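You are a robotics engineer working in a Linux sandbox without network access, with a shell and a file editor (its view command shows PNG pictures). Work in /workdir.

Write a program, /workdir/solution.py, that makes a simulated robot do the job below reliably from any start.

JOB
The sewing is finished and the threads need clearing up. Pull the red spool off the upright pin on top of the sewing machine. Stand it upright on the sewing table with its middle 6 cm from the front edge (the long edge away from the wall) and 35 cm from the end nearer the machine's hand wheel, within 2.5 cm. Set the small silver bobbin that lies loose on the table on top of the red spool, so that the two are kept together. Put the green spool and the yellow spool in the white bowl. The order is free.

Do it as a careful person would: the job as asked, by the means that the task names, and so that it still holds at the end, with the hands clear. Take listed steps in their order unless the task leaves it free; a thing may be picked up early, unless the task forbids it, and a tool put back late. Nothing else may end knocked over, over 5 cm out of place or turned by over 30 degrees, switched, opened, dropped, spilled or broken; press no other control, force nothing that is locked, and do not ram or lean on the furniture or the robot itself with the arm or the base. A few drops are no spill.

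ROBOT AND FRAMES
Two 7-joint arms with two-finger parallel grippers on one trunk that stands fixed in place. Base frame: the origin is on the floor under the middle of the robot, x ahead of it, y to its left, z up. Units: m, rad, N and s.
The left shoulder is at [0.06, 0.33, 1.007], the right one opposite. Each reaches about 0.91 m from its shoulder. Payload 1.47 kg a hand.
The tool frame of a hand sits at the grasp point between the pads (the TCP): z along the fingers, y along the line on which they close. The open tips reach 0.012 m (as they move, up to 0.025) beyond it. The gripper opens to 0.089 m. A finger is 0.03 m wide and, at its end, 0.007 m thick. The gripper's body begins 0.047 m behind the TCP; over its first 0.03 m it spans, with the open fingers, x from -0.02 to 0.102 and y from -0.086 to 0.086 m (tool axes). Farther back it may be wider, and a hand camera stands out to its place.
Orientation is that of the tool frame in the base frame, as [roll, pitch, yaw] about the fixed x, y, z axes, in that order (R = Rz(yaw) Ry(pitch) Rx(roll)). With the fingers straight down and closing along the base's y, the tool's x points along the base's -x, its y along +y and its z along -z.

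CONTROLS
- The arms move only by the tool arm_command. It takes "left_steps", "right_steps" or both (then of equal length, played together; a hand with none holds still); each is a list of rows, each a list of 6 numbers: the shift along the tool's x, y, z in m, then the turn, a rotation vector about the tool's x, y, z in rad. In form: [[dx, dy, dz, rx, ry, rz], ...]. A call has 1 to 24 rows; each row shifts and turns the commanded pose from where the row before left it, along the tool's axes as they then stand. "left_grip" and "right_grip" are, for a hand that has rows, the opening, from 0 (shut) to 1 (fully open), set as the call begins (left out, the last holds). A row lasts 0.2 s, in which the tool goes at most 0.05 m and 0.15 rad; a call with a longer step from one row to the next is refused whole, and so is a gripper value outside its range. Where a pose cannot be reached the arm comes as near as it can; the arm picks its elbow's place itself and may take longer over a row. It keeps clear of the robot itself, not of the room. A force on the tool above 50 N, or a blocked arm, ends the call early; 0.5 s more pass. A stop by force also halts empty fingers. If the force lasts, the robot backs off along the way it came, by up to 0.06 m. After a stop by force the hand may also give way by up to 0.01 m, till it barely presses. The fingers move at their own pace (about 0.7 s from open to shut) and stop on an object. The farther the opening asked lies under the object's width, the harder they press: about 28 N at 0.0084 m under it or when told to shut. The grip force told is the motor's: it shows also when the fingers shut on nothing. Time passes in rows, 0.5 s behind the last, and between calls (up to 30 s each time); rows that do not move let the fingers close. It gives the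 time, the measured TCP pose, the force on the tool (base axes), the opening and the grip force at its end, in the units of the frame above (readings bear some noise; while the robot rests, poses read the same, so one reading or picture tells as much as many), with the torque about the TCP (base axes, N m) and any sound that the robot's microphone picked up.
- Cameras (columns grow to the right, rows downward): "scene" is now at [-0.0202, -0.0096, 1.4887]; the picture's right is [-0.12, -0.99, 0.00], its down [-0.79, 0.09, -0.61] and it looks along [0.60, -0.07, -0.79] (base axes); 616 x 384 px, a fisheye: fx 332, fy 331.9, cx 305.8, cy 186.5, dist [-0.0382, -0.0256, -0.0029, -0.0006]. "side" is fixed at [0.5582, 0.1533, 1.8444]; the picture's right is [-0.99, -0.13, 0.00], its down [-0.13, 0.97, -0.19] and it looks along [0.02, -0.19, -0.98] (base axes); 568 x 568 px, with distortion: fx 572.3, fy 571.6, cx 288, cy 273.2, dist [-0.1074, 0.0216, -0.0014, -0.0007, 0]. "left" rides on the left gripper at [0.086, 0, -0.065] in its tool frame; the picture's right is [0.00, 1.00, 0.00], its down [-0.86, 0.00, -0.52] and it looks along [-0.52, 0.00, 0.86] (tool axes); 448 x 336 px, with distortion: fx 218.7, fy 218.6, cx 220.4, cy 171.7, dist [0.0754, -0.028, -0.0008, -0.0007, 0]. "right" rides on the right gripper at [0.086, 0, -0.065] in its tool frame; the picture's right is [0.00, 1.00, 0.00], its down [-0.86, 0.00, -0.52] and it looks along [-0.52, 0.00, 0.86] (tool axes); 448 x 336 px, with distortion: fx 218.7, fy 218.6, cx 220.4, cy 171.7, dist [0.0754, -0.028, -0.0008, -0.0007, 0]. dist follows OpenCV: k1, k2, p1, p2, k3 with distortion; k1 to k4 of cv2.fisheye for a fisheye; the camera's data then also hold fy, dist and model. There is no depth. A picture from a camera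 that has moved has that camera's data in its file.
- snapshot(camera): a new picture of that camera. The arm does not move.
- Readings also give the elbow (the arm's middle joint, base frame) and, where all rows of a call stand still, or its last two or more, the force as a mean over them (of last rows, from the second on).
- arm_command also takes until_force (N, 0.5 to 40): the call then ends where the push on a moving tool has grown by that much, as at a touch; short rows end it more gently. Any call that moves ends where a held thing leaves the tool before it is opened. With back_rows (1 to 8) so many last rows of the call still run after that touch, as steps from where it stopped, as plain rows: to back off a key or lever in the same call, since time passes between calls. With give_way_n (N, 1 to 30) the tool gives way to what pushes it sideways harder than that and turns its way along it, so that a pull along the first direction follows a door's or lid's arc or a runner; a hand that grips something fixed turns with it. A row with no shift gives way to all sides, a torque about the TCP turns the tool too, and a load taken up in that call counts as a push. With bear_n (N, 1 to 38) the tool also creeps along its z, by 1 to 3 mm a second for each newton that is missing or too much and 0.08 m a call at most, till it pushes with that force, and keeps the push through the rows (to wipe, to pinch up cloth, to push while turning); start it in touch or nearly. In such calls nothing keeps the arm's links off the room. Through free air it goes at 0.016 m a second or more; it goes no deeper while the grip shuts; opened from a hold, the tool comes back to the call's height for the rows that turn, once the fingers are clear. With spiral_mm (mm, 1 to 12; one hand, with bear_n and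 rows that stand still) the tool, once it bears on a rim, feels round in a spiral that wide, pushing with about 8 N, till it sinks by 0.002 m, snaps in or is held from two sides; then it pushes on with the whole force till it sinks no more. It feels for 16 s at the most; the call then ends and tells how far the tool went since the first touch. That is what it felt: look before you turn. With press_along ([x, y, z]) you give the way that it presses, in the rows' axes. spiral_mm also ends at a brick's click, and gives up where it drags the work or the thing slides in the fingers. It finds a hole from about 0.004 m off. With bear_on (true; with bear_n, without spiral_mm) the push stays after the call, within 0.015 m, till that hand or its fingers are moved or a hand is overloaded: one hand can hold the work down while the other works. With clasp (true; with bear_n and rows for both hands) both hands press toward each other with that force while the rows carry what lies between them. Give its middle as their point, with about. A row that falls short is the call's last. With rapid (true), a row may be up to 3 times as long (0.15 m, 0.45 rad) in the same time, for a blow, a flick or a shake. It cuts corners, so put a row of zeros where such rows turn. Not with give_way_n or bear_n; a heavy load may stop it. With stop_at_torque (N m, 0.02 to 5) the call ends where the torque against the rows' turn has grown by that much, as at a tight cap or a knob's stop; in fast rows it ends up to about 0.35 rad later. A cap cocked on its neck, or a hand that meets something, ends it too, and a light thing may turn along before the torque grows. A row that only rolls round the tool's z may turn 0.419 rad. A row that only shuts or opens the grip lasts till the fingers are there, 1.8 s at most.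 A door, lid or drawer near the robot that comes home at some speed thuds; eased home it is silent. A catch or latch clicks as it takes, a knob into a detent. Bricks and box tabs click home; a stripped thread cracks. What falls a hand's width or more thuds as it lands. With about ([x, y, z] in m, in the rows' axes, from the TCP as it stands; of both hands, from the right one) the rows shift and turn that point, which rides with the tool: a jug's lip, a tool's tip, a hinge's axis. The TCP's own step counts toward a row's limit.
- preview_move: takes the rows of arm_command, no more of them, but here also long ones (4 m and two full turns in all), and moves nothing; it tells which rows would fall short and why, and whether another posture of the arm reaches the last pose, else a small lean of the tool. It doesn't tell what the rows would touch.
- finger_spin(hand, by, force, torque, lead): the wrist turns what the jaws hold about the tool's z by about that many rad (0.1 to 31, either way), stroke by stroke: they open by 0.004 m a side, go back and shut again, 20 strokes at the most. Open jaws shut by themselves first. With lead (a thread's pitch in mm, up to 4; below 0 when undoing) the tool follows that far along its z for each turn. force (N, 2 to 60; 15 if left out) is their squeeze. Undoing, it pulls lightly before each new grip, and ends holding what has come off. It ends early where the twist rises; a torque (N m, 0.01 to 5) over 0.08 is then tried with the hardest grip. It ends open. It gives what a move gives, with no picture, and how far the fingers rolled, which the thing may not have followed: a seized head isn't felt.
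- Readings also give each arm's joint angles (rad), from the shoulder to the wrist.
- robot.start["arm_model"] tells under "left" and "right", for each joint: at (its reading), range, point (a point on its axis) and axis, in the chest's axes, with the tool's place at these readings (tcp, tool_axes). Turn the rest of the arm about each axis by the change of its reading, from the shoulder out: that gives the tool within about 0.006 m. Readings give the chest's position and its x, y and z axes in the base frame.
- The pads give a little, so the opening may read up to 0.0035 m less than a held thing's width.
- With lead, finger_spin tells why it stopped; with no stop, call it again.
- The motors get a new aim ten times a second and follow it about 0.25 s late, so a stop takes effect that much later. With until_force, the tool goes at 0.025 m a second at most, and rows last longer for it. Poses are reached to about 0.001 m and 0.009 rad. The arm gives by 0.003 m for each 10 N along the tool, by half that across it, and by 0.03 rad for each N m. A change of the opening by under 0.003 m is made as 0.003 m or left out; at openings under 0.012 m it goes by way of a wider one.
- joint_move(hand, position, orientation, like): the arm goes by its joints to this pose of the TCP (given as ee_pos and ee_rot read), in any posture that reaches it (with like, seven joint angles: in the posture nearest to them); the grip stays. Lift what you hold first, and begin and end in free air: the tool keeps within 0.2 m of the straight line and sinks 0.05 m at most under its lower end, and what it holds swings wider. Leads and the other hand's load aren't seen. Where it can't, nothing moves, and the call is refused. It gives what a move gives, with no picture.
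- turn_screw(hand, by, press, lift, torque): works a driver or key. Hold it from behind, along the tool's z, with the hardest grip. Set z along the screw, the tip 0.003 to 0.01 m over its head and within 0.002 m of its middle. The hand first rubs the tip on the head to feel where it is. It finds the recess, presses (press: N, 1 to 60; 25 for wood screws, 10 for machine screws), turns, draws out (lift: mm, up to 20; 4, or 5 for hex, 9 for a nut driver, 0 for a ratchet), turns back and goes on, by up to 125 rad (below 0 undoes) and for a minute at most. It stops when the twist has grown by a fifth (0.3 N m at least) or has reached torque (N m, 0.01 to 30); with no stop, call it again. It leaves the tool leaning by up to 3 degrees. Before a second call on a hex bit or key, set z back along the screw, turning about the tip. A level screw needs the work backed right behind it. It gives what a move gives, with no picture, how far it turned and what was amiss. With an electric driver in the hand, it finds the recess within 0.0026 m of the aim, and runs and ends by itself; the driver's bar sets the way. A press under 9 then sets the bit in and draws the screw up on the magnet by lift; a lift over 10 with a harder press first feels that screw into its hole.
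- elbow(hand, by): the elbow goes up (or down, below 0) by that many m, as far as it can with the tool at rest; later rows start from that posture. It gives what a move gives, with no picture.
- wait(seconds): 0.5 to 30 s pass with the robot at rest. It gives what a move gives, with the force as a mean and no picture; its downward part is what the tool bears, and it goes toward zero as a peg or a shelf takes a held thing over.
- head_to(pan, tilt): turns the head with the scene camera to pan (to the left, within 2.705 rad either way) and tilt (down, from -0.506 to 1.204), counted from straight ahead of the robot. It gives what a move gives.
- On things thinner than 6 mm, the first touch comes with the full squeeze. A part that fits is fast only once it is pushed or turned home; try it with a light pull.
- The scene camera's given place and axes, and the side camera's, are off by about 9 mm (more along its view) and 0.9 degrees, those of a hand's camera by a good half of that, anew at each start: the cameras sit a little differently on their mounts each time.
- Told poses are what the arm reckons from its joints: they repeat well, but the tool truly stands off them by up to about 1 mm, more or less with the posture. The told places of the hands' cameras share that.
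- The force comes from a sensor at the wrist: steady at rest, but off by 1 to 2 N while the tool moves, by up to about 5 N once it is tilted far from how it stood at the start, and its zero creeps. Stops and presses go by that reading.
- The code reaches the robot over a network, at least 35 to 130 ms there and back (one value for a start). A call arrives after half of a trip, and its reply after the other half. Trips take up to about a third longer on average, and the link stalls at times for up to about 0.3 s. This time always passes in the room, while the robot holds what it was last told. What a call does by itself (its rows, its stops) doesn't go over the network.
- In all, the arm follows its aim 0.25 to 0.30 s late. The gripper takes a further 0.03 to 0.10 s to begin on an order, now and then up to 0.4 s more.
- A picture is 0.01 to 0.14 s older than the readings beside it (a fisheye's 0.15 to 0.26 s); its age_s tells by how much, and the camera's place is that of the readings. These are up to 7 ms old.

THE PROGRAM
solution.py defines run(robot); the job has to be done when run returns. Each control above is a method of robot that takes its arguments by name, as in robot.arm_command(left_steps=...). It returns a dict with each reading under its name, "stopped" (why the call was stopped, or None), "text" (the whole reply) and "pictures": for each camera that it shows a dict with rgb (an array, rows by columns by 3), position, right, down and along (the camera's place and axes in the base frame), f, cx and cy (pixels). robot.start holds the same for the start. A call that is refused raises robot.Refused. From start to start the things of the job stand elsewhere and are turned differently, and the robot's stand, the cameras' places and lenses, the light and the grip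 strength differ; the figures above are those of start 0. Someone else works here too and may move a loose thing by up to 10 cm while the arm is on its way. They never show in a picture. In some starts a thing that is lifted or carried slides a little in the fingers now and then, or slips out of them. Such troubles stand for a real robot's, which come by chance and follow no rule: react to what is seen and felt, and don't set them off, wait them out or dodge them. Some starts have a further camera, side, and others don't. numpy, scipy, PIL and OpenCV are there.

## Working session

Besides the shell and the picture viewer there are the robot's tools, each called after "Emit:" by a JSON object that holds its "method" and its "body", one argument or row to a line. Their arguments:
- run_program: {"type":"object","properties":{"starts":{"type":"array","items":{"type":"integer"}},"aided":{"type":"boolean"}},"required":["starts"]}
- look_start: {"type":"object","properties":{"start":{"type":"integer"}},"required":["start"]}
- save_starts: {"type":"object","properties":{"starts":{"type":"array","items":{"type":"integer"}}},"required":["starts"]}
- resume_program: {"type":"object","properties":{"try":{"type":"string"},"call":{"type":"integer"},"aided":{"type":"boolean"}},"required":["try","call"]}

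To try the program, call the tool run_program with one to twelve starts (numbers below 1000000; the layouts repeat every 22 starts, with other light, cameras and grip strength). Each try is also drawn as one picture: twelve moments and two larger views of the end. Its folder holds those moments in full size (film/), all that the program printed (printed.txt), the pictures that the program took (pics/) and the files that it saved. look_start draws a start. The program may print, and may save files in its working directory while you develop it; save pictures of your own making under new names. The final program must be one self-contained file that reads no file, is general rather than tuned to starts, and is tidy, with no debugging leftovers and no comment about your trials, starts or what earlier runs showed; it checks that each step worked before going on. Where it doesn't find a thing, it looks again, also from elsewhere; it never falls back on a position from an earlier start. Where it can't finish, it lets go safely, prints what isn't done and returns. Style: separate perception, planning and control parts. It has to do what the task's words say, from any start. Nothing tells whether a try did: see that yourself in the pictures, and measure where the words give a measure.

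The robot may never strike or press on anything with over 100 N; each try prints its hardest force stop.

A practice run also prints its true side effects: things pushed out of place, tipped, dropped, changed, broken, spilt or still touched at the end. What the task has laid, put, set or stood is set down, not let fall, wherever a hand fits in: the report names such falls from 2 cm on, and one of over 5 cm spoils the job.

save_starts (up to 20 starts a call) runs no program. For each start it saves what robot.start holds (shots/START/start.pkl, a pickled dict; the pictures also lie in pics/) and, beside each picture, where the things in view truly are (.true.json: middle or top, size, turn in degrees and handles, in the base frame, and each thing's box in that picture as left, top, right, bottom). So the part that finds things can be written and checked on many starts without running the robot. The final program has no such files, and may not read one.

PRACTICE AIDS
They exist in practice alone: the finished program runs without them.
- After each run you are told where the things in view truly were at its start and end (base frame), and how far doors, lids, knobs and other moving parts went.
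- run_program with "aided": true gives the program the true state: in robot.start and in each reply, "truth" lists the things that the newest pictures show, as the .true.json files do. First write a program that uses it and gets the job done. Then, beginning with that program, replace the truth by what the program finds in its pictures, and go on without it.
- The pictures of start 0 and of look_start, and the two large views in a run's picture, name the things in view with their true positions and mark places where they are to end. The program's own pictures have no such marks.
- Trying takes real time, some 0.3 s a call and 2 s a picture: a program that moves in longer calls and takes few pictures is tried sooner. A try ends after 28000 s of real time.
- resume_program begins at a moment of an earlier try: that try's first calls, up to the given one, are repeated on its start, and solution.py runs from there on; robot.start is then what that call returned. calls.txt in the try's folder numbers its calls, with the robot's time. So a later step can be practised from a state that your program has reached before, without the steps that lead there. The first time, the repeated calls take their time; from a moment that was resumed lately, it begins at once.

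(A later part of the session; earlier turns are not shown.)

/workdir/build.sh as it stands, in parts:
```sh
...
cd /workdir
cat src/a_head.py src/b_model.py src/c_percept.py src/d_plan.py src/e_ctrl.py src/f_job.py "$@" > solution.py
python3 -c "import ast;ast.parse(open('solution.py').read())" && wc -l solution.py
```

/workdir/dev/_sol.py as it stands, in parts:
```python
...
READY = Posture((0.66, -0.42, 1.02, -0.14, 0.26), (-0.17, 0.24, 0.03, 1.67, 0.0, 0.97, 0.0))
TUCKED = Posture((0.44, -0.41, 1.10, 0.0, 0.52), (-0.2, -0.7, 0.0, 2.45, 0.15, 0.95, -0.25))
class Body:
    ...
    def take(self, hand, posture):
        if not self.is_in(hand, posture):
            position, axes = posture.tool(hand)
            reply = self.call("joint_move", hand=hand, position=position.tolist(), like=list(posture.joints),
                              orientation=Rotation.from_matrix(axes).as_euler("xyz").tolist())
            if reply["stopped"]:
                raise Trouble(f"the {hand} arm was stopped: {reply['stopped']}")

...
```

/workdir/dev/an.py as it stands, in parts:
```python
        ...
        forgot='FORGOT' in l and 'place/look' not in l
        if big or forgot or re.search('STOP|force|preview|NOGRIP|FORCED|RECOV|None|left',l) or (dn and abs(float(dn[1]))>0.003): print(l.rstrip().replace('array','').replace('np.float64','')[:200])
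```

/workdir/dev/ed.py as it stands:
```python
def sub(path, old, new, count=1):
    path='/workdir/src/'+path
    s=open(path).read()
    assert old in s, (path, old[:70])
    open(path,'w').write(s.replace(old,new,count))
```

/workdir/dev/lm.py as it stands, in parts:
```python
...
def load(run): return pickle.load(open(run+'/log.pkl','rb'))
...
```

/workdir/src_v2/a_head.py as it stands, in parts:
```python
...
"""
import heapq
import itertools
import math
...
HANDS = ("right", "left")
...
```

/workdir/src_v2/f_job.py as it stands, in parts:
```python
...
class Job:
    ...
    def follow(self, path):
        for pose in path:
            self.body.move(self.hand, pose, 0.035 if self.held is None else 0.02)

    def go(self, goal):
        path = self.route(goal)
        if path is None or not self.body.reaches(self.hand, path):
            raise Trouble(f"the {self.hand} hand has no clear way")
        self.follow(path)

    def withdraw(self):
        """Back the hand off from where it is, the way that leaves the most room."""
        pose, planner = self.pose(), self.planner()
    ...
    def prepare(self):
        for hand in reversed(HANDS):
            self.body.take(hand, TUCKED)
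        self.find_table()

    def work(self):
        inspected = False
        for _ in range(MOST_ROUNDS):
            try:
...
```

```bash
cd /workdir; f(){ sed -e 's/array//g; s/np.float64//g' runs/$1/trace.txt | awk -v a=$2 -v b=$3 '$1>=a && $1<=b' | cut -c1-210; echo; }; f 017_start1021 15 72; sed -n 1,40p runs/017_start1021/calls.txt | cut -c1-260 | grep -n -i -B3 -A3 "refus"; f 017_start1026 35 62; f 017_start1030 145 170; f 017_start1028 40 80
```

```text
  26.2 right use/survey gre yel bob[-0.14  -0.179  0.006] cpu 0.5
  26.2 right use/survey gre yel bob cpu 0.2
  26.2 right use/survey bob cpu 0.1
  26.2 right use/survey bow yel cpu 0.3
  35.8 scene recover/overview bow(2,1) gre(2,0) yel(1,0) red(-1,-1) cpu 0.2
  35.8 RECOVERED
  60.9 left choose_grasp/use/survey bow bob cpu 0.3
  60.9 left choose_grasp/use/survey bow cpu 0.2
  60.9 left choose_grasp/use/survey bow bob cpu 0.2
  60.9 left choose_grasp/use/survey bow cpu 0.2
  68.9 GRASP green ('left', ([-0.217, -0.307,  0.047]), ([-37.,  48.]), (1.12)) cpu 8.7

  42.1 right pick/check_on/look gre[-0.188 -0.161  0.024](14,-23) yel(1,-1) cpu 0.3
  42.1 GRASP green ('right', ([-0.195, -0.164,  0.047]), ([22., 48.]), (0.08)) cpu 6.3
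  50.5 right pick/check_on/look gre[-0.155 -0.215  0.024](-1,0) yel(0,1) cpu 0.2
  50.5 GRASP green ('right', ([-0.162, -0.217,  0.047]), ([17., 48.]), (0.08)) cpu 4.6
  57.5 right pick/check_on/look gre(0,-1) yel(0,0) bob(1,1) cpu 0.2

 148.2 scene overview bow(0,0) gre(0,0) yel(0,0) red(0,-1) cpu 0.2
 148.2 GRASP bobbin ('right', ([-0.113, -0.342,  0.031]), ([ 4., 40.]), (0.48)) cpu 0.4
 149.8   route [([-0.16 , -0.35 ,  0.133]), ([-0.142, -0.344,  0.083])] cpu 0.0
 152.7 right pick/check_on/look bob[-0.122 -0.338  0.006](-11,3) cpu 0.1
 152.7 GRASP bobbin ('right', ([-0.127, -0.339,  0.031]), ([ 5., 40.]), (0.48)) cpu 0.5
 155.1 right pick/check_on/look bob[-0.194 -0.322  0.006](1,1) cpu 0.6
 155.1 GRASP bobbin ('right', ([-0.2  , -0.323,  0.031]), ([ 7., 40.]), (0.48)) cpu 0.6
 158.4 right pick/check_on/look bob(0,1) cpu 0.1
 162.4 right pick/check_on/look bob(0,1) cpu 0.1
 164.6 PLACE [-0.185 -0.023  0.078] [33. 40.] 0.0 held [-0.012  0.     0.023] cpu 0.0
 164.6   route [([-0.2  , -0.14 ,  0.048]), ([-0.219, -0.045,  0.102])] cpu 0.0
 170.0 right place/look yel(0,0) red(-1,-1) bobbin:FORGOT cpu 0.3
 170.0 PLACE [-0.185 -0.024  0.078] [33. 40.] 0.0 held [-0.011  0.     0.024] cpu 0.0

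  42.4 right pick/check_on/look gre(-1,-1) cpu 0.2
  44.9 PLACE [-0.142  0.289  0.067] [48. 50.] 3.55 held [-0.013  0.     0.017] cpu 0.2
  44.9   route [([-0.16 , -0.21 ,  0.062]), ([-0.2  ,  0.07 ,  0.062]), ([-0.202,  0.222,  0.144]), ([-0.169,  0.259,  0.144])] cpu 0.3
  54.0    preview place/go/follow right hand would fall short: row 2, 3 (row 2: the arm is stretched; short by 0.007 m and 0.0 rad; another posture of the arm reaches the last pose)
  54.0 PLACE [-0.182  0.144  0.043] [43. 64.] 0.24 held [-0.013  0.     0.017] cpu 0.2
  56.4 right recover/set_aside/place/look bow(-1,0) green:FORGOT cpu 0.2
  56.4 PLACE [-0.182  0.144  0.043] [43. 64.] 0.24 held [-0.013  0.     0.017] cpu 0.2
  63.9 DOWN 0.0004
  66.5 right recover/set_aside/place/release/check_on/look bow(-1,1) gre[-0.176  0.149  0.024](-1,-1) cpu 0.3
  75.1 scene recover/overview bow(-1,1) gre(-1,-1) yel(-1,0) red(-1,-2) cpu 0.2
  75.1 RECOVERED
```

```bash
cd /workdir; sed -n 14,34p runs/017_start1021/calls.txt | cut -c1-200; cd dev; python3 - <<'E'
from rl import *
L=pickle.load(open('/workdir/runs/017_start1021/log.pkl','rb'))
for n,tag,k,o in L[14:32]:
    if 'right_ee_pos' in o and n!='snapshot': print(n,tag,o['time'],np.array(o['right_ee_pos']),np.array(o['right_joint angles']))
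print(L[0][3]['arm_model']['right']['range'])
E
```

```text
14 17.9 s preview_move
15 18.0 s preview_move
16 22.9 s arm_command
17 23.0 s snapshot
18 23.5 s preview_move
19 23.6 s preview_move
20 26.2 s arm_command
21 26.3 s snapshot
22 27.6 s preview_move
23 27.8 s preview_move
24 32.1 s arm_command
25 32.5 s preview_move
26 33.3 s arm_command
27 35.8 s joint_move
28 35.9 s snapshot
29 45.0 s joint_move
30 47.1 s joint_move
31 47.3 s preview_move
32 47.5 s preview_move
33 49.4 s arm_command
34 49.5 s snapshot
arm_command use/survey/visit/follow 22.9 [ 0.623 -0.07   0.919] [-0.806  0.869  1.279  1.97  -0.492  0.464 -0.674]
arm_command use/survey/visit/follow 26.2 [0.542 0.064 0.915] [ 0.902  0.487  0.072  2.147  0.934 -0.705 -0.49 ]
arm_command use/survey/park/come_back/follow 32.1 [ 0.66  -0.417  1.021] [ 0.836  0.546 -1.251  1.628  0.62   1.117 -0.379]
arm_command recover/overview/park/come_back/follow 33.3 [ 0.66  -0.42   1.019] [ 0.831  0.541 -1.246  1.637  0.623  1.105 -0.393]
joint_move recover/overview/park/come_back 35.8 [ 0.66  -0.42   1.021] [-0.162  0.241  0.014  1.665  0.     0.976 -0.012]
joint_move choose_grasp/use/park 45.0 [ 0.439 -0.41   1.1  ] [-0.204 -0.702 -0.052  2.454  0.119  0.887 -0.304]
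joint_move choose_grasp/use 47.1 [ 0.44 -0.41  1.1 ] [-0.204 -0.7   -0.052  2.456  0.119  0.883 -0.304]
[[-3.05433, 3.05433], [-2.02458, 2.05949], [-3.05433, 3.05433], [-0.05236, 3.15905], [-3.05433, 3.05433], [-1.65806, 3.10669], [-3.05433, 3.05433]]
```

```bash
cd /workdir; python3 - <<'E'
import sys; sys.path.insert(0,'dev')
from ed import sub
sub('f_job.py','''                self.follow(path)
                body.take(hand, posture)
                return
''','''                self.follow(path)
                with contextlib.suppress(Trouble):
                    return body.take(hand, posture)
''')
sub('f_job.py','''        for hand in reversed(HANDS):
            self.body.take(hand, TUCKED)
''','''        for hand in reversed(HANDS):
            try:
                self.body.take(hand, TUCKED)
            except Trouble:
                self.body.take(hand, READY)
                self.body.take(hand, TUCKED)
''')
sub('a_head.py','import heapq\n','import contextlib\nimport heapq\n')
E
./build.sh dev/wrap.py
```

```text
1913 solution.py
```

Emit:
{"method": "run_program", "body": {
  "starts": [1031,1032,1033,1034,1035,1036,1037,1038,1039,1040,1041],
  "aided": true
}}

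```text
start 1031: the program ran to its end; ended at 211 s after 188 calls; force stops 0; side effects: none; picture: runs/018_start1031/film.png
truly, at the start (base frame, m): thread spool middle [0.815, 0.01, 0.991], turned 0.0 degrees; sewing table middle [0.815, 0.12, 0.378], turned -90.0 degrees; bobbin middle [0.732, -0.317, 0.766], turned 43.0 degrees; thread spool middle [0.701, -0.034, 0.783], turned 2.0 degrees; batter bowl middle [0.648, 0.23, 0.794], turned 165.0 degrees; thread spool middle [0.699, -0.155, 0.783], turned -151.0 degrees
truly, at the end (base frame, m): thread spool middle [0.636, -0.011, 0.783], turned 15.0 degrees; sewing table middle [0.815, 0.12, 0.378], turned -90.0 degrees; bobbin middle [0.635, -0.011, 0.813], turned 71.0 degrees; thread spool middle [0.636, 0.217, 0.802], turned 14.0 degrees; batter bowl middle [0.648, 0.23, 0.794], turned 165.0 degrees; thread spool middle [0.661, 0.243, 0.802], turned -123.0 degrees; top do key middle [0.734, 0.665, 0.915], slid to -0.0 (shut 0.0, open 0.007); cloth patch middle [0.718, 0.478, 0.761], its own corners [[0.637, 0.559, 0.761], [0.638, 0.401, 0.761], [0.795, 0.399, 0.763], [0.794, 0.557, 0.761]], 100% lying open; high si key middle [0.734, 0.69, 0.915], slid to -0.0 (shut 0.0, open 0.007)
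truly, parts that move: top do key slides from 0 (shut) to 7 (open) mm: -0 at the start, -0 to -0 on the way, -0 at the end; high si key slides from 0 (shut) to 7 (open) mm: -0 at the start, -0 to -0 on the way, -0 at the end; sewing machine wheel turns from 0 (shut) to 360 (open) degrees: 0 at the start, 0 to 0 on the way, 0 at the end; upper right sewing drawer slides from 0 (shut) to 281 (open) mm: 0 at the start, 0 to 0 on the way, 0 at the end; bottom right notions cabinet drawer slides from 0 (shut) to 125 (open) mm: 0 at the start, 0 to 0 on the way, 0 at the end; third right notions cabinet drawer slides from 0 (shut) to 125 (open) mm: 0 at the start, 0 to 0 on the way, 0 at the end; bottom third notions cabinet drawer slides from 0 (shut) to 125 (open) mm: 0 at the start, 0 to 0 on the way, 0 at the end; second right notions cabinet drawer slides from 0 (shut) to 125 (open) mm: 0 at the start, 0 to 0 on the way, 0 at the end
Done.

start 1032: the program ran to its end; ended at 201 s after 169 calls; force stops 0; side effects: none; picture: runs/018_start1032/film.png
truly, at the start (base frame, m): thread spool middle [0.765, 0.06, 0.991], turned 0.0 degrees; sewing table middle [0.765, 0.17, 0.378], turned -90.0 degrees; bobbin middle [0.79, -0.237, 0.766], turned 4.0 degrees; thread spool middle [0.668, -0.103, 0.783], turned -88.0 degrees; batter bowl middle [0.591, 0.261, 0.794], turned -46.0 degrees; thread spool middle [0.705, -0.263, 0.783], turned -16.0 degrees; top do key middle [0.684, 0.715, 0.915], slid to -0.0 (shut 0.0, open 0.007); high si key middle [0.684, 0.74, 0.915], slid to -0.0 (shut 0.0, open 0.007)
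truly, at the end (base frame, m): thread spool middle [0.585, 0.04, 0.783], turned 8.0 degrees; sewing table middle [0.765, 0.17, 0.378], turned -90.0 degrees; bobbin middle [0.586, 0.041, 0.813], turned 32.0 degrees; thread spool middle [0.6, 0.275, 0.802], turned -66.0 degrees; batter bowl middle [0.591, 0.261, 0.794], turned -46.0 degrees; thread spool middle [0.581, 0.249, 0.802], turned 18.0 degrees; cloth patch middle [0.668, 0.528, 0.761], its own corners [[0.587, 0.609, 0.761], [0.588, 0.451, 0.761], [0.745, 0.449, 0.763], [0.744, 0.607, 0.761]], 100% lying open; top do key middle [0.684, 0.715, 0.915], slid to -0.0 (shut 0.0, open 0.007)
truly, parts that move: top do key slides from 0 (shut) to 7 (open) mm: -0 at the start, -0 to -0 on the way, -0 at the end; high si key slides from 0 (shut) to 7 (open) mm: -0 at the start, -0 to -0 on the way, -0 at the end; sewing machine wheel turns from 0 (shut) to 360 (open) degrees: 0 at the start, 0 to 0 on the way, 0 at the end; upper right sewing drawer slides from 0 (shut) to 281 (open) mm: 0 at the start, 0 to 0 on the way, 0 at the end; bottom right notions cabinet drawer slides from 0 (shut) to 125 (open) mm: 0 at the start, 0 to 0 on the way, 0 at the end; third right notions cabinet drawer slides from 0 (shut) to 125 (open) mm: 0 at the start, 0 to 0 on the way, 0 at the end; bottom third notions cabinet drawer slides from 0 (shut) to 125 (open) mm: 0 at the start, 0 to 0 on the way, 0 at the end; lower right sewing drawer slides from 0 (shut) to 281 (open) mm: 0 at the start, 0 to 0 on the way, 0 at the end
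Done.

start 1033: the program ran to its end; ended at 188 s after 173 calls; force stops 0; side effects: none; picture: runs/018_start1033/film.png
truly, at the start (base frame, m): thread spool middle [0.765, 0.01, 0.991], turned 0.0 degrees; sewing table middle [0.765, 0.12, 0.378], turned -90.0 degrees; bobbin middle [0.739, -0.255, 0.766], turned -119.0 degrees; thread spool middle [0.637, -0.092, 0.783], turned -15.0 degrees; batter bowl middle [0.596, 0.12, 0.794], turned -110.0 degrees; thread spool middle [0.689, -0.278, 0.783], turned -111.0 degrees
truly, at the end (base frame, m): thread spool middle [0.586, -0.011, 0.783], turned 5.0 degrees; sewing table middle [0.765, 0.12, 0.378], turned -90.0 degrees; bobbin middle [0.585, -0.012, 0.813], turned -98.0 degrees; thread spool middle [0.609, 0.13, 0.802], turned 2.0 degrees; batter bowl middle [0.596, 0.12, 0.794], turned -110.0 degrees; thread spool middle [0.583, 0.109, 0.802], turned -86.0 degrees; top do key middle [0.684, 0.665, 0.915], slid to -0.0 (shut 0.0, open 0.007); cloth patch middle [0.668, 0.478, 0.761], its own corners [[0.587, 0.559, 0.761], [0.588, 0.401, 0.761], [0.745, 0.399, 0.763], [0.744, 0.557, 0.761]], 100% lying open; high si key middle [0.684, 0.69, 0.915], slid to -0.0 (shut 0.0, open 0.007)
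truly, parts that move: top do key slides from 0 (shut) to 7 (open) mm: -0 at the start, -0 to -0 on the way, -0 at the end; high si key slides from 0 (shut) to 7 (open) mm: -0 at the start, -0 to -0 on the way, -0 at the end; high la key slides from 0 (shut) to 7 (open) mm: -0 at the start, -0 to -0 on the way, -0 at the end; high sol key slides from 0 (shut) to 7 (open) mm: -0 at the start, -0 to -0 on the way, -0 at the end; sewing machine wheel turns from 0 (shut) to 360 (open) degrees: 0 at the start, 0 to 0 on the way, 0 at the end; upper right sewing drawer slides from 0 (shut) to 281 (open) mm: 0 at the start, 0 to 0 on the way, 0 at the end; bottom right notions cabinet drawer slides from 0 (shut) to 125 (open) mm: 0 at the start, 0 to 0 on the way, 0 at the end; third right notions cabinet drawer slides from 0 (shut) to 125 (open) mm: 0 at the start, 0 to 0 on the way, 0 at the end
Done.

start 1034: the program ran to its end; ended at 214 s after 183 calls; force stops 0; side effects: none; picture: runs/018_start1034/film.png
truly, at the start (base frame, m): thread spool middle [0.765, 0.06, 0.991], turned 0.0 degrees; sewing table middle [0.765, 0.17, 0.378], turned -90.0 degrees; bobbin middle [0.7, -0.093, 0.766], turned -95.0 degrees; thread spool middle [0.611, -0.269, 0.783], turned -127.0 degrees; batter bowl middle [0.582, 0.222, 0.794], turned -10.0 degrees; thread spool middle [0.54, -0.154, 0.783], turned -163.0 degrees
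truly, at the end (base frame, m): thread spool middle [0.585, 0.04, 0.783], turned 7.0 degrees; sewing table middle [0.765, 0.17, 0.378], turned -90.0 degrees; bobbin middle [0.585, 0.04, 0.813], turned -110.0 degrees; thread spool middle [0.571, 0.21, 0.802], turned -96.0 degrees; batter bowl middle [0.582, 0.222, 0.794], turned -10.0 degrees; thread spool middle [0.594, 0.235, 0.802], turned -136.0 degrees; cloth patch middle [0.668, 0.528, 0.761], its own corners [[0.587, 0.609, 0.761], [0.588, 0.451, 0.761], [0.745, 0.449, 0.763], [0.744, 0.607, 0.761]], 100% lying open
truly, parts that move: top do key slides from 0 (shut) to 7 (open) mm: -0 at the start, -0 to -0 on the way, -0 at the end; high si key slides from 0 (shut) to 7 (open) mm: -0 at the start, -0 to -0 on the way, -0 at the end; sewing machine wheel turns from 0 (shut) to 360 (open) degrees: 0 at the start, 0 to 0 on the way, 0 at the end; upper right sewing drawer slides from 0 (shut) to 281 (open) mm: 0 at the start, 0 to 0 on the way, 0 at the end; bottom right notions cabinet drawer slides from 0 (shut) to 125 (open) mm: 0 at the start, 0 to 0 on the way, 0 at the end; third right notions cabinet drawer slides from 0 (shut) to 125 (open) mm: 0 at the start, 0 to 0 on the way, 0 at the end; bottom third notions cabinet drawer slides from 0 (shut) to 125 (open) mm: 0 at the start, 0 to 0 on the way, 0 at the end; lower right sewing drawer slides from 0 (shut) to 281 (open) mm: 0 at the start, 0 to 0 on the way, 0 at the end
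Done.

start 1035: the program ran to its end; ended at 291 s after 241 calls; force stops 0; side effects: batter bowl was pushed out of place; picture: runs/018_start1035/film.png
truly, at the start (base frame, m): thread spool middle [0.765, 0.01, 0.991], turned 0.0 degrees; sewing table middle [0.765, 0.12, 0.378], turned -90.0 degrees; bobbin middle [0.576, -0.149, 0.766], turned -169.0 degrees; thread spool middle [0.646, -0.176, 0.783], turned -118.0 degrees; batter bowl middle [0.584, 0.24, 0.794], turned 96.0 degrees; thread spool middle [0.769, -0.303, 0.783], turned -22.0 degrees
truly, at the end (base frame, m): thread spool middle [0.584, -0.009, 0.783], turned 5.0 degrees; sewing table middle [0.765, 0.12, 0.378], turned -90.0 degrees; bobbin middle [0.583, -0.009, 0.813], turned -157.0 degrees; thread spool middle [0.581, 0.301, 0.802], turned -83.0 degrees; batter bowl middle [0.571, 0.292, 0.794], turned 70.0 degrees; thread spool middle [0.555, 0.282, 0.802], turned 47.0 degrees; cloth patch middle [0.668, 0.478, 0.761], its own corners [[0.587, 0.559, 0.761], [0.588, 0.401, 0.761], [0.745, 0.399, 0.763], [0.744, 0.557, 0.761]], 100% lying open
truly, parts that move: top do key slides from 0 (shut) to 7 (open) mm: -0 at the start, -0 to -0 on the way, -0 at the end; high si key slides from 0 (shut) to 7 (open) mm: -0 at the start, -0 to -0 on the way, -0 at the end; high la key slides from 0 (shut) to 7 (open) mm: -0 at the start, -0 to -0 on the way, -0 at the end; sewing machine wheel turns from 0 (shut) to 360 (open) degrees: 0 at the start, 0 to 0 on the way, 0 at the end; upper right sewing drawer slides from 0 (shut) to 281 (open) mm: 0 at the start, 0 to 0 on the way, 0 at the end; bottom right notions cabinet drawer slides from 0 (shut) to 125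 (open) mm: 0 at the start, 0 to 0 on the way, 0 at the end; third right notions cabinet drawer slides from 0 (shut) to 125 (open) mm: 0 at the start, 0 to 0 on the way, 0 at the end; bottom third notions cabinet drawer slides from 0 (shut) to 125 (open) mm: 0 at the start, 0 to 0 on the way, 0 at the end
Starting over: the load slipped out of the right hand.
Done.

start 1036: the program ran to its end; ended at 211 s after 186 calls; force stops 0; side effects: none; picture: runs/018_start1036/film.png
truly, at the start (base frame, m): thread spool middle [0.765, 0.06, 0.991], turned 0.0 degrees; sewing table middle [0.765, 0.17, 0.378], turned -90.0 degrees; bobbin middle [0.734, -0.127, 0.766], turned 134.0 degrees; thread spool middle [0.693, -0.178, 0.783], turned 99.0 degrees; batter bowl middle [0.591, 0.173, 0.794], turned -159.0 degrees; thread spool middle [0.57, -0.28, 0.783], turned 12.0 degrees
truly, at the end (base frame, m): thread spool middle [0.585, 0.04, 0.783], turned 7.0 degrees; sewing table middle [0.765, 0.17, 0.378], turned -90.0 degrees; bobbin middle [0.585, 0.041, 0.813], turned 152.0 degrees; thread spool middle [0.579, 0.16, 0.802], turned 129.0 degrees; batter bowl middle [0.591, 0.173, 0.794], turned -159.0 degrees; thread spool middle [0.604, 0.183, 0.802], turned 37.0 degrees; cloth patch middle [0.668, 0.528, 0.761], its own corners [[0.587, 0.609, 0.761], [0.588, 0.451, 0.761], [0.745, 0.449, 0.763], [0.744, 0.607, 0.761]], 100% lying open; top do key middle [0.684, 0.715, 0.915], slid to -0.0 (shut 0.0, open 0.007); high si key middle [0.684, 0.74, 0.915], slid to -0.0 (shut 0.0, open 0.007)
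truly, parts that move: top do key slides from 0 (shut) to 7 (open) mm: -0 at the start, -0 to -0 on the way, -0 at the end; high si key slides from 0 (shut) to 7 (open) mm: -0 at the start, -0 to -0 on the way, -0 at the end; sewing machine wheel turns from 0 (shut) to 360 (open) degrees: 0 at the start, 0 to 0 on the way, 0 at the end; upper right sewing drawer slides from 0 (shut) to 281 (open) mm: 0 at the start, 0 to 0 on the way, 0 at the end; bottom right notions cabinet drawer slides from 0 (shut) to 125 (open) mm: 0 at the start, 0 to 0 on the way, 0 at the end; third right notions cabinet drawer slides from 0 (shut) to 125 (open) mm: 0 at the start, 0 to 0 on the way, 0 at the end; bottom third notions cabinet drawer slides from 0 (shut) to 125 (open) mm: 0 at the start, 0 to 0 on the way, 0 at the end; lower right sewing drawer slides from 0 (shut) to 281 (open) mm: 0 at the start, 0 to 0 on the way, 0 at the end
Done.

start 1037: the program ran to its end; ended at 261 s after 286 calls; force stops 0; side effects: none; picture: runs/018_start1037/film.png
truly, at the start (base frame, m): thread spool middle [0.765, 0.06, 0.991], turned 0.0 degrees; sewing table middle [0.765, 0.17, 0.378], turned -90.0 degrees; bobbin middle [0.662, 0.062, 0.766], turned 78.0 degrees; thread spool middle [0.706, -0.221, 0.783], turned 37.0 degrees; batter bowl middle [0.607, 0.248, 0.794], turned 88.0 degrees; thread spool middle [0.692, -0.127, 0.783], turned -23.0 degrees
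truly, at the end (base frame, m): thread spool middle [0.585, 0.041, 0.783], turned 6.0 degrees; sewing table middle [0.765, 0.17, 0.378], turned -90.0 degrees; bobbin middle [0.586, 0.04, 0.813], turned 98.0 degrees; thread spool middle [0.619, 0.262, 0.802], turned 64.0 degrees; batter bowl middle [0.607, 0.248, 0.794], turned 88.0 degrees; thread spool middle [0.597, 0.235, 0.802], turned -19.0 degrees; cloth patch middle [0.668, 0.528, 0.761], its own corners [[0.587, 0.609, 0.761], [0.588, 0.451, 0.761], [0.745, 0.449, 0.763], [0.744, 0.607, 0.761]], 100% lying open; top do key middle [0.684, 0.715, 0.915], slid to -0.0 (shut 0.0, open 0.007)
truly, parts that move: top do key slides from 0 (shut) to 7 (open) mm: -0 at the start, -0 to -0 on the way, -0 at the end; sewing machine wheel turns from 0 (shut) to 360 (open) degrees: 0 at the start, 0 to 0 on the way, 0 at the end; upper right sewing drawer slides from 0 (shut) to 281 (open) mm: 0 at the start, 0 to 0 on the way, 0 at the end; bottom right notions cabinet drawer slides from 0 (shut) to 125 (open) mm: 0 at the start, 0 to 0 on the way, 0 at the end; third right notions cabinet drawer slides from 0 (shut) to 125 (open) mm: 0 at the start, 0 to 0 on the way, 0 at the end; bottom third notions cabinet drawer slides from 0 (shut) to 125 (open) mm: 0 at the start, 0 to 0 on the way, 0 at the end; lower right sewing drawer slides from 0 (shut) to 281 (open) mm: 0 at the start, 0 to 0 on the way, 0 at the end; presser foot lever slides from 0 (shut) to 20 (open) mm: 0 at the start, 0 to 0 on the way, 0 at the end
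Starting over: the yellow spool could not be set down.
Done.

start 1038: the program ran to its end; ended at 193 s after 174 calls; force stops 0; side effects: none; picture: runs/018_start1038/film.png
truly, at the start (base frame, m): thread spool middle [0.765, 0.06, 0.991], turned 0.0 degrees; sewing table middle [0.765, 0.17, 0.378], turned -90.0 degrees; bobbin middle [0.645, -0.168, 0.766], turned -167.0 degrees; thread spool middle [0.583, -0.219, 0.783], turned -166.0 degrees; batter bowl middle [0.612, 0.233, 0.794], turned -178.0 degrees; thread spool middle [0.672, -0.108, 0.783], turned 130.0 degrees
truly, at the end (base frame, m): thread spool middle [0.584, 0.043, 0.783], turned 6.0 degrees; sewing table middle [0.765, 0.17, 0.378], turned -90.0 degrees; bobbin middle [0.584, 0.043, 0.813], turned -147.0 degrees; thread spool middle [0.626, 0.245, 0.802], turned -142.0 degrees; batter bowl middle [0.612, 0.233, 0.794], turned -178.0 degrees; thread spool middle [0.601, 0.22, 0.802], turned -176.0 degrees; cloth patch middle [0.668, 0.528, 0.761], its own corners [[0.587, 0.609, 0.761], [0.588, 0.451, 0.761], [0.745, 0.449, 0.763], [0.744, 0.607, 0.761]], 100% lying open; top do key middle [0.684, 0.715, 0.915], slid to -0.0 (shut 0.0, open 0.007)
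truly, parts that move: top do key slides from 0 (shut) to 7 (open) mm: -0 at the start, -0 to -0 on the way, -0 at the end; sewing machine wheel turns from 0 (shut) to 360 (open) degrees: 0 at the start, 0 to 0 on the way, 0 at the end; upper right sewing drawer slides from 0 (shut) to 281 (open) mm: 0 at the start, 0 to 0 on the way, 0 at the end; high si key slides from 0 (shut) to 7 (open) mm: -0 at the start, -0 to -0 on the way, -0 at the end; bottom right notions cabinet drawer slides from 0 (shut) to 125 (open) mm: 0 at the start, 0 to 0 on the way, 0 at the end; third right notions cabinet drawer slides from 0 (shut) to 125 (open) mm: 0 at the start, 0 to 0 on the way, 0 at the end; bottom third notions cabinet drawer slides from 0 (shut) to 125 (open) mm: 0 at the start, 0 to 0 on the way, 0 at the end; lower right sewing drawer slides from 0 (shut) to 281 (open) mm: 0 at the start, 0 to 0 on the way, 0 at the end
Done.

start 1039: the program ran to its end; ended at 228 s after 205 calls; force stops 0; side effects: none; picture: runs/018_start1039/film.png
truly, at the start (base frame, m): thread spool middle [0.765, 0.11, 0.991], turned 0.0 degrees; sewing table middle [0.765, 0.22, 0.378], turned -90.0 degrees; bobbin middle [0.746, -0.232, 0.766], turned -44.0 degrees; thread spool middle [0.723, -0.058, 0.783], turned -45.0 degrees; batter bowl middle [0.597, 0.253, 0.794], turned 41.0 degrees; thread spool middle [0.546, 0.011, 0.783], turned -15.0 degrees
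truly, at the end (base frame, m): thread spool middle [0.586, 0.09, 0.783], turned 8.0 degrees; sewing table middle [0.765, 0.22, 0.378], turned -90.0 degrees; bobbin middle [0.586, 0.091, 0.813], turned -13.0 degrees; thread spool middle [0.579, 0.259, 0.805], turned -53.0 degrees; batter bowl middle [0.597, 0.253, 0.794], turned 41.0 degrees; thread spool middle [0.615, 0.25, 0.802], turned 11.0 degrees; needle bar middle [0.765, 0.32, 0.826], slid to 0.0 (shut 0.0, open 0.021); cloth patch middle [0.668, 0.578, 0.761], its own corners [[0.587, 0.659, 0.761], [0.588, 0.501, 0.761], [0.745, 0.499, 0.763], [0.744, 0.657, 0.761]], 100% lying open; presser foot lever middle [0.782, 0.328, 0.822], slid to 0.0 (shut 0.0, open 0.02)
truly, parts that move: presser foot lever slides from 0 (shut) to 20 (open) mm: 0 at the start, 0 to 0 on the way, 0 at the end; sewing machine wheel turns from 0 (shut) to 360 (open) degrees: 0 at the start, 0 to 0 on the way, 0 at the end; upper right sewing drawer slides from 0 (shut) to 281 (open) mm: 0 at the start, 0 to 0 on the way, 0 at the end; bottom right notions cabinet drawer slides from 0 (shut) to 125 (open) mm: 0 at the start, 0 to 0 on the way, 0 at the end; third right notions cabinet drawer slides from 0 (shut) to 125 (open) mm: 0 at the start, 0 to 0 on the way, 0 at the end; bottom third notions cabinet drawer slides from 0 (shut) to 125 (open) mm: 0 at the start, 0 to 0 on the way, 0 at the end; lower right sewing drawer slides from 0 (shut) to 281 (open) mm: 0 at the start, 0 to 0 on the way, 0 at the end; needle bar slides from 0 (shut) to 21 (open) mm: 0 at the start, 0 to 0 on the way, 0 at the end
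Done.

start 1040: the program ran to its end; ended at 202 s after 180 calls; force stops 0; side effects: none; picture: runs/018_start1040/film.png
truly, at the start (base frame, m): thread spool middle [0.815, 0.01, 0.991], turned 0.0 degrees; sewing table middle [0.815, 0.12, 0.378], turned -90.0 degrees; bobbin middle [0.749, -0.338, 0.766], turned -133.0 degrees; thread spool middle [0.667, -0.098, 0.783], turned -141.0 degrees; batter bowl middle [0.65, 0.156, 0.794], turned -123.0 degrees; thread spool middle [0.783, -0.203, 0.783], turned 77.0 degrees
truly, at the end (base frame, m): thread spool middle [0.637, -0.011, 0.783], turned 5.0 degrees; sewing table middle [0.815, 0.12, 0.378], turned -90.0 degrees; bobbin middle [0.639, -0.011, 0.813], turned -104.0 degrees; thread spool middle [0.663, 0.166, 0.802], turned -122.0 degrees; batter bowl middle [0.65, 0.156, 0.794], turned -123.0 degrees; thread spool middle [0.639, 0.144, 0.802], turned 117.0 degrees; top do key middle [0.734, 0.665, 0.915], slid to -0.0 (shut 0.0, open 0.007); cloth patch middle [0.718, 0.478, 0.761], its own corners [[0.637, 0.559, 0.761], [0.638, 0.401, 0.761], [0.795, 0.399, 0.763], [0.794, 0.557, 0.761]], 100% lying open; high si key middle [0.734, 0.69, 0.915], slid to -0.0 (shut 0.0, open 0.007)
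truly, parts that move: top do key slides from 0 (shut) to 7 (open) mm: -0 at the start, -0 to -0 on the way, -0 at the end; high si key slides from 0 (shut) to 7 (open) mm: -0 at the start, -0 to -0 on the way, -0 at the end; sewing machine wheel turns from 0 (shut) to 360 (open) degrees: 0 at the start, 0 to 0 on the way, 0 at the end; upper right sewing drawer slides from 0 (shut) to 281 (open) mm: 0 at the start, 0 to 0 on the way, 0 at the end; bottom right notions cabinet drawer slides from 0 (shut) to 125 (open) mm: 0 at the start, 0 to 0 on the way, 0 at the end; third right notions cabinet drawer slides from 0 (shut) to 125 (open) mm: 0 at the start, 0 to 0 on the way, 0 at the end; lower right sewing drawer slides from 0 (shut) to 281 (open) mm: 0 at the start, 0 to 0 on the way, 0 at the end; presser foot lever slides from 0 (shut) to 20 (open) mm: 0 at the start, 0 to 0 on the way, 0 at the end
Done.

start 1041: the program ran to its end; ended at 231 s after 189 calls; force stops 0; side effects: none; picture: runs/018_start1041/film.png
truly, at the start (base frame, m): thread spool middle [0.765, 0.06, 0.991], turned 0.0 degrees; sewing table middle [0.765, 0.17, 0.378], turned -90.0 degrees; bobbin middle [0.587, 0.091, 0.766], turned 85.0 degrees; thread spool middle [0.654, -0.131, 0.783], turned -148.0 degrees; batter bowl middle [0.61, 0.2, 0.794], turned 0.0 degrees; thread spool middle [0.688, -0.279, 0.783], turned 117.0 degrees
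truly, at the end (base frame, m): thread spool middle [0.587, 0.039, 0.783], turned 7.0 degrees; sewing table middle [0.765, 0.17, 0.378], turned -90.0 degrees; bobbin middle [0.586, 0.039, 0.813], turned 42.0 degrees; thread spool middle [0.621, 0.212, 0.803], turned -122.0 degrees; batter bowl middle [0.61, 0.2, 0.794], turned 0.0 degrees; thread spool middle [0.596, 0.189, 0.802], turned 142.0 degrees; cloth patch middle [0.668, 0.528, 0.761], its own corners [[0.587, 0.609, 0.761], [0.588, 0.451, 0.761], [0.745, 0.449, 0.763], [0.744, 0.607, 0.761]], 100% lying open; top do key middle [0.684, 0.715, 0.915], slid to -0.0 (shut 0.0, open 0.007)
truly, parts that move: top do key slides from 0 (shut) to 7 (open) mm: -0 at the start, -0 to -0 on the way, -0 at the end; high si key slides from 0 (shut) to 7 (open) mm: -0 at the start, -0 to -0 on the way, -0 at the end; sewing machine wheel turns from 0 (shut) to 360 (open) degrees: 0 at the start, 0 to 0 on the way, 0 at the end; upper right sewing drawer slides from 0 (shut) to 281 (open) mm: 0 at the start, 0 to 0 on the way, 0 at the end; bottom right notions cabinet drawer slides from 0 (shut) to 125 (open) mm: 0 at the start, 0 to 0 on the way, 0 at the end; third right notions cabinet drawer slides from 0 (shut) to 125 (open) mm: 0 at the start, 0 to 0 on the way, 0 at the end; bottom third notions cabinet drawer slides from 0 (shut) to 125 (open) mm: 0 at the start, 0 to 0 on the way, 0 at the end; lower right sewing drawer slides from 0 (shut) to 281 (open) mm: 0 at the start, 0 to 0 on the way, 0 at the end
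Done.
```

```bash
cd /workdir; f(){ sed -e 's/array//g; s/np.float64//g' runs/$1/trace.txt | awk -v a=$2 -v b=$3 '$1>=a && $1<=b' | cut -c1-200; echo; }; f 018_start1035 0 235
```

```text
   7.7 scene prepare/find_table bow[-0.176  0.223  0.   ](30,17) gre[-0.111 -0.181  0.024](27,5) yel[ 0.009 -0.304  0.024](30,1) red[-0.002  0.003  0.231](37,7) cpu 0.2
   7.7 scene prepare/find_table bow[-0.184  0.229  0.   ](6,3) gre[-0.12  -0.186  0.024](3,3) yel[ 0.003 -0.313  0.024](3,2) red[0.004 0.001 0.231](-2,1) cpu 0.2
  25.8 right use/survey gre yel bob[-0.189 -0.159  0.006] cpu 0.5
  25.8 right use/survey gre bob cpu 0.2
  25.8 right use/survey gre bob cpu 0.2
  25.8 right use/survey bow gre cpu 0.3
  34.1 GRASP green ('right', ([-0.126, -0.191,  0.047]), ([25., 48.]), (0.12)) cpu 5.6
  43.5 right pick/check_on/look gre(2,4) yel(1,2) cpu 0.3
  47.0 right pick/check_on/look gre(1,4) cpu 0.3
  49.6 PLACE [-0.178  0.237  0.066] [48. 48.] 1.36 held [-0.012 -0.     0.022] cpu 0.2
  49.6   route [([-0.12 ,  0.   ,  0.064]), ([-0.12 ,  0.07 ,  0.114]), ([-0.205,  0.208,  0.143])] cpu 0.1
  57.7 right place/look bow[-0.193  0.281  0.   ](-1,2) green:FORGOT cpu 0.2
  57.7 PLACE [-0.186  0.289  0.066] [51. 48.] 1.86 held [-0.012 -0.     0.022] cpu 0.1
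  60.2 right place/look bow(-1,3) cpu 0.1
  60.2 PLACE [-0.185  0.288  0.066] [50. 48.] 1.86 held [-0.012 -0.     0.022] cpu 0.1
  62.3 right place/check_on/look  cpu 0.1
  68.6 DOWN 0.0177
  71.4 right place/release/check_on/look gre[-0.183  0.289  0.042](0,4) cpu 0.2
  78.8 scene overview bow(-1,3) gre(0,4) yel(1,2) red(0,0) cpu 0.2
  78.8 GRASP yellow ('right', ([-0.003, -0.314,  0.047]), ([ 2., 48.]), (0.08)) cpu 2.6
  85.1 right pick/check_on/look yel(2,4) cpu 0.2
  89.2 right pick/check_on/look yel(2,4) cpu 0.1
  91.6 PLACE [-0.207  0.27   0.07 ] [35. 34.] 4.5 held [-0.013  0.     0.021] cpu 0.1
  91.6   route [([-0.12 , -0.21 ,  0.064]), ([-0.2  ,  0.07 ,  0.064]), ([-0.2  ,  0.14 ,  0.114]), ([-0.24 ,  0.246,  0.147])] cpu 0.1
  97.8    STOP place/go/follow stopped in row 13 (right hand): the held thing left the tool; the commanded pose is now the measured one
 101.7 right recover/look yel[-0.206 -0.022  0.014][ 0.95  -0.312  0.   ](3,1) cpu 0.2
 107.6 scene recover/overview bow(-1,3) gre(0,4) yel[-0.212 -0.019  0.014][ 0.924 -0.383  0.   ](10,-2) red(0,0) cpu 0.2
 107.6 RECOVERED
 107.6 GRASP yellow ('right', ([-0.214, -0.018,  0.031]), ([-23.,  24.]), (1.23)) cpu 15.5
 128.1 right pick/check_on/look yel[-0.205 -0.022  0.014][-0.933  0.359  0.   ](2,1) bob(2,3) cpu 0.2
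 164.2 left choose_grasp/use/survey bow gre bob cpu 0.4
 164.2 left choose_grasp/use/survey bow gre cpu 0.3
 164.2 left choose_grasp/use/survey yel bob cpu 0.2
 164.2 left choose_grasp/use/survey yel bob cpu 0.2
 172.4 GRASP yellow ('left', ([-0.215, -0.018,  0.027]), ([-21.,  64.]), (1.69)) cpu 17.5
 177.6 left pick/check_on/look yel(1,1) bob(2,3) cpu 0.2
 181.9 left pick/check_on/look yel(1,1) bob(2,3) cpu 0.2
 184.2 PLACE [-0.212  0.272  0.067] [ 26. -12.] 5.0 held [-0.006 -0.     0.015] cpu 0.2
 184.2   route [([-0.2  ,  0.14 ,  0.095]), ([-0.2  ,  0.21 ,  0.155]), ([-0.248,  0.255,  0.136])] cpu 0.0
 190.3 left place/look gre(1,3) yellow:FORGOT cpu 0.1
 190.3 PLACE [-0.212  0.272  0.067] [ 26. -12.] 5.08 held [-0.006 -0.     0.015] cpu 0.2
 192.5 left place/check_on/look gre(2,3) cpu 0.2
 199.9 DOWN -0.0029
 202.7 left place/release/check_on/look gre(2,3) yel[-0.22   0.269  0.051] cpu 0.3
 205.3 scene overview bow(-1,3) yel(10,5) red(0,0) cpu 0.2
 209.9 GRASP red ('right', ([-0.009, -0.003,  0.251]), ([26., 64.]), (1.74)) cpu 0.5
 214.0 right pick/check_on/look red[ 0.    -0.003  0.231](0,5) cpu 0.2
 219.4 right pick/check_on/look red(0,4) cpu 0.2
 223.3 PLACE [-0.19  -0.026  0.043] [31. 64.] 0.0 held [-0.012  0.     0.019] cpu 0.1
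 223.3   route [([-0.054, -0.029,  0.295]), ([-0.12 ,  0.   ,  0.076]), ([-0.224, -0.047,  0.076])] cpu 0.1
 230.8 right place/look red:FORGOT cpu 0.1
 230.8 PLACE [-0.19  -0.026  0.043] [31. 64.] 0.0 held [-0.012  0.     0.019] cpu 0.1
```

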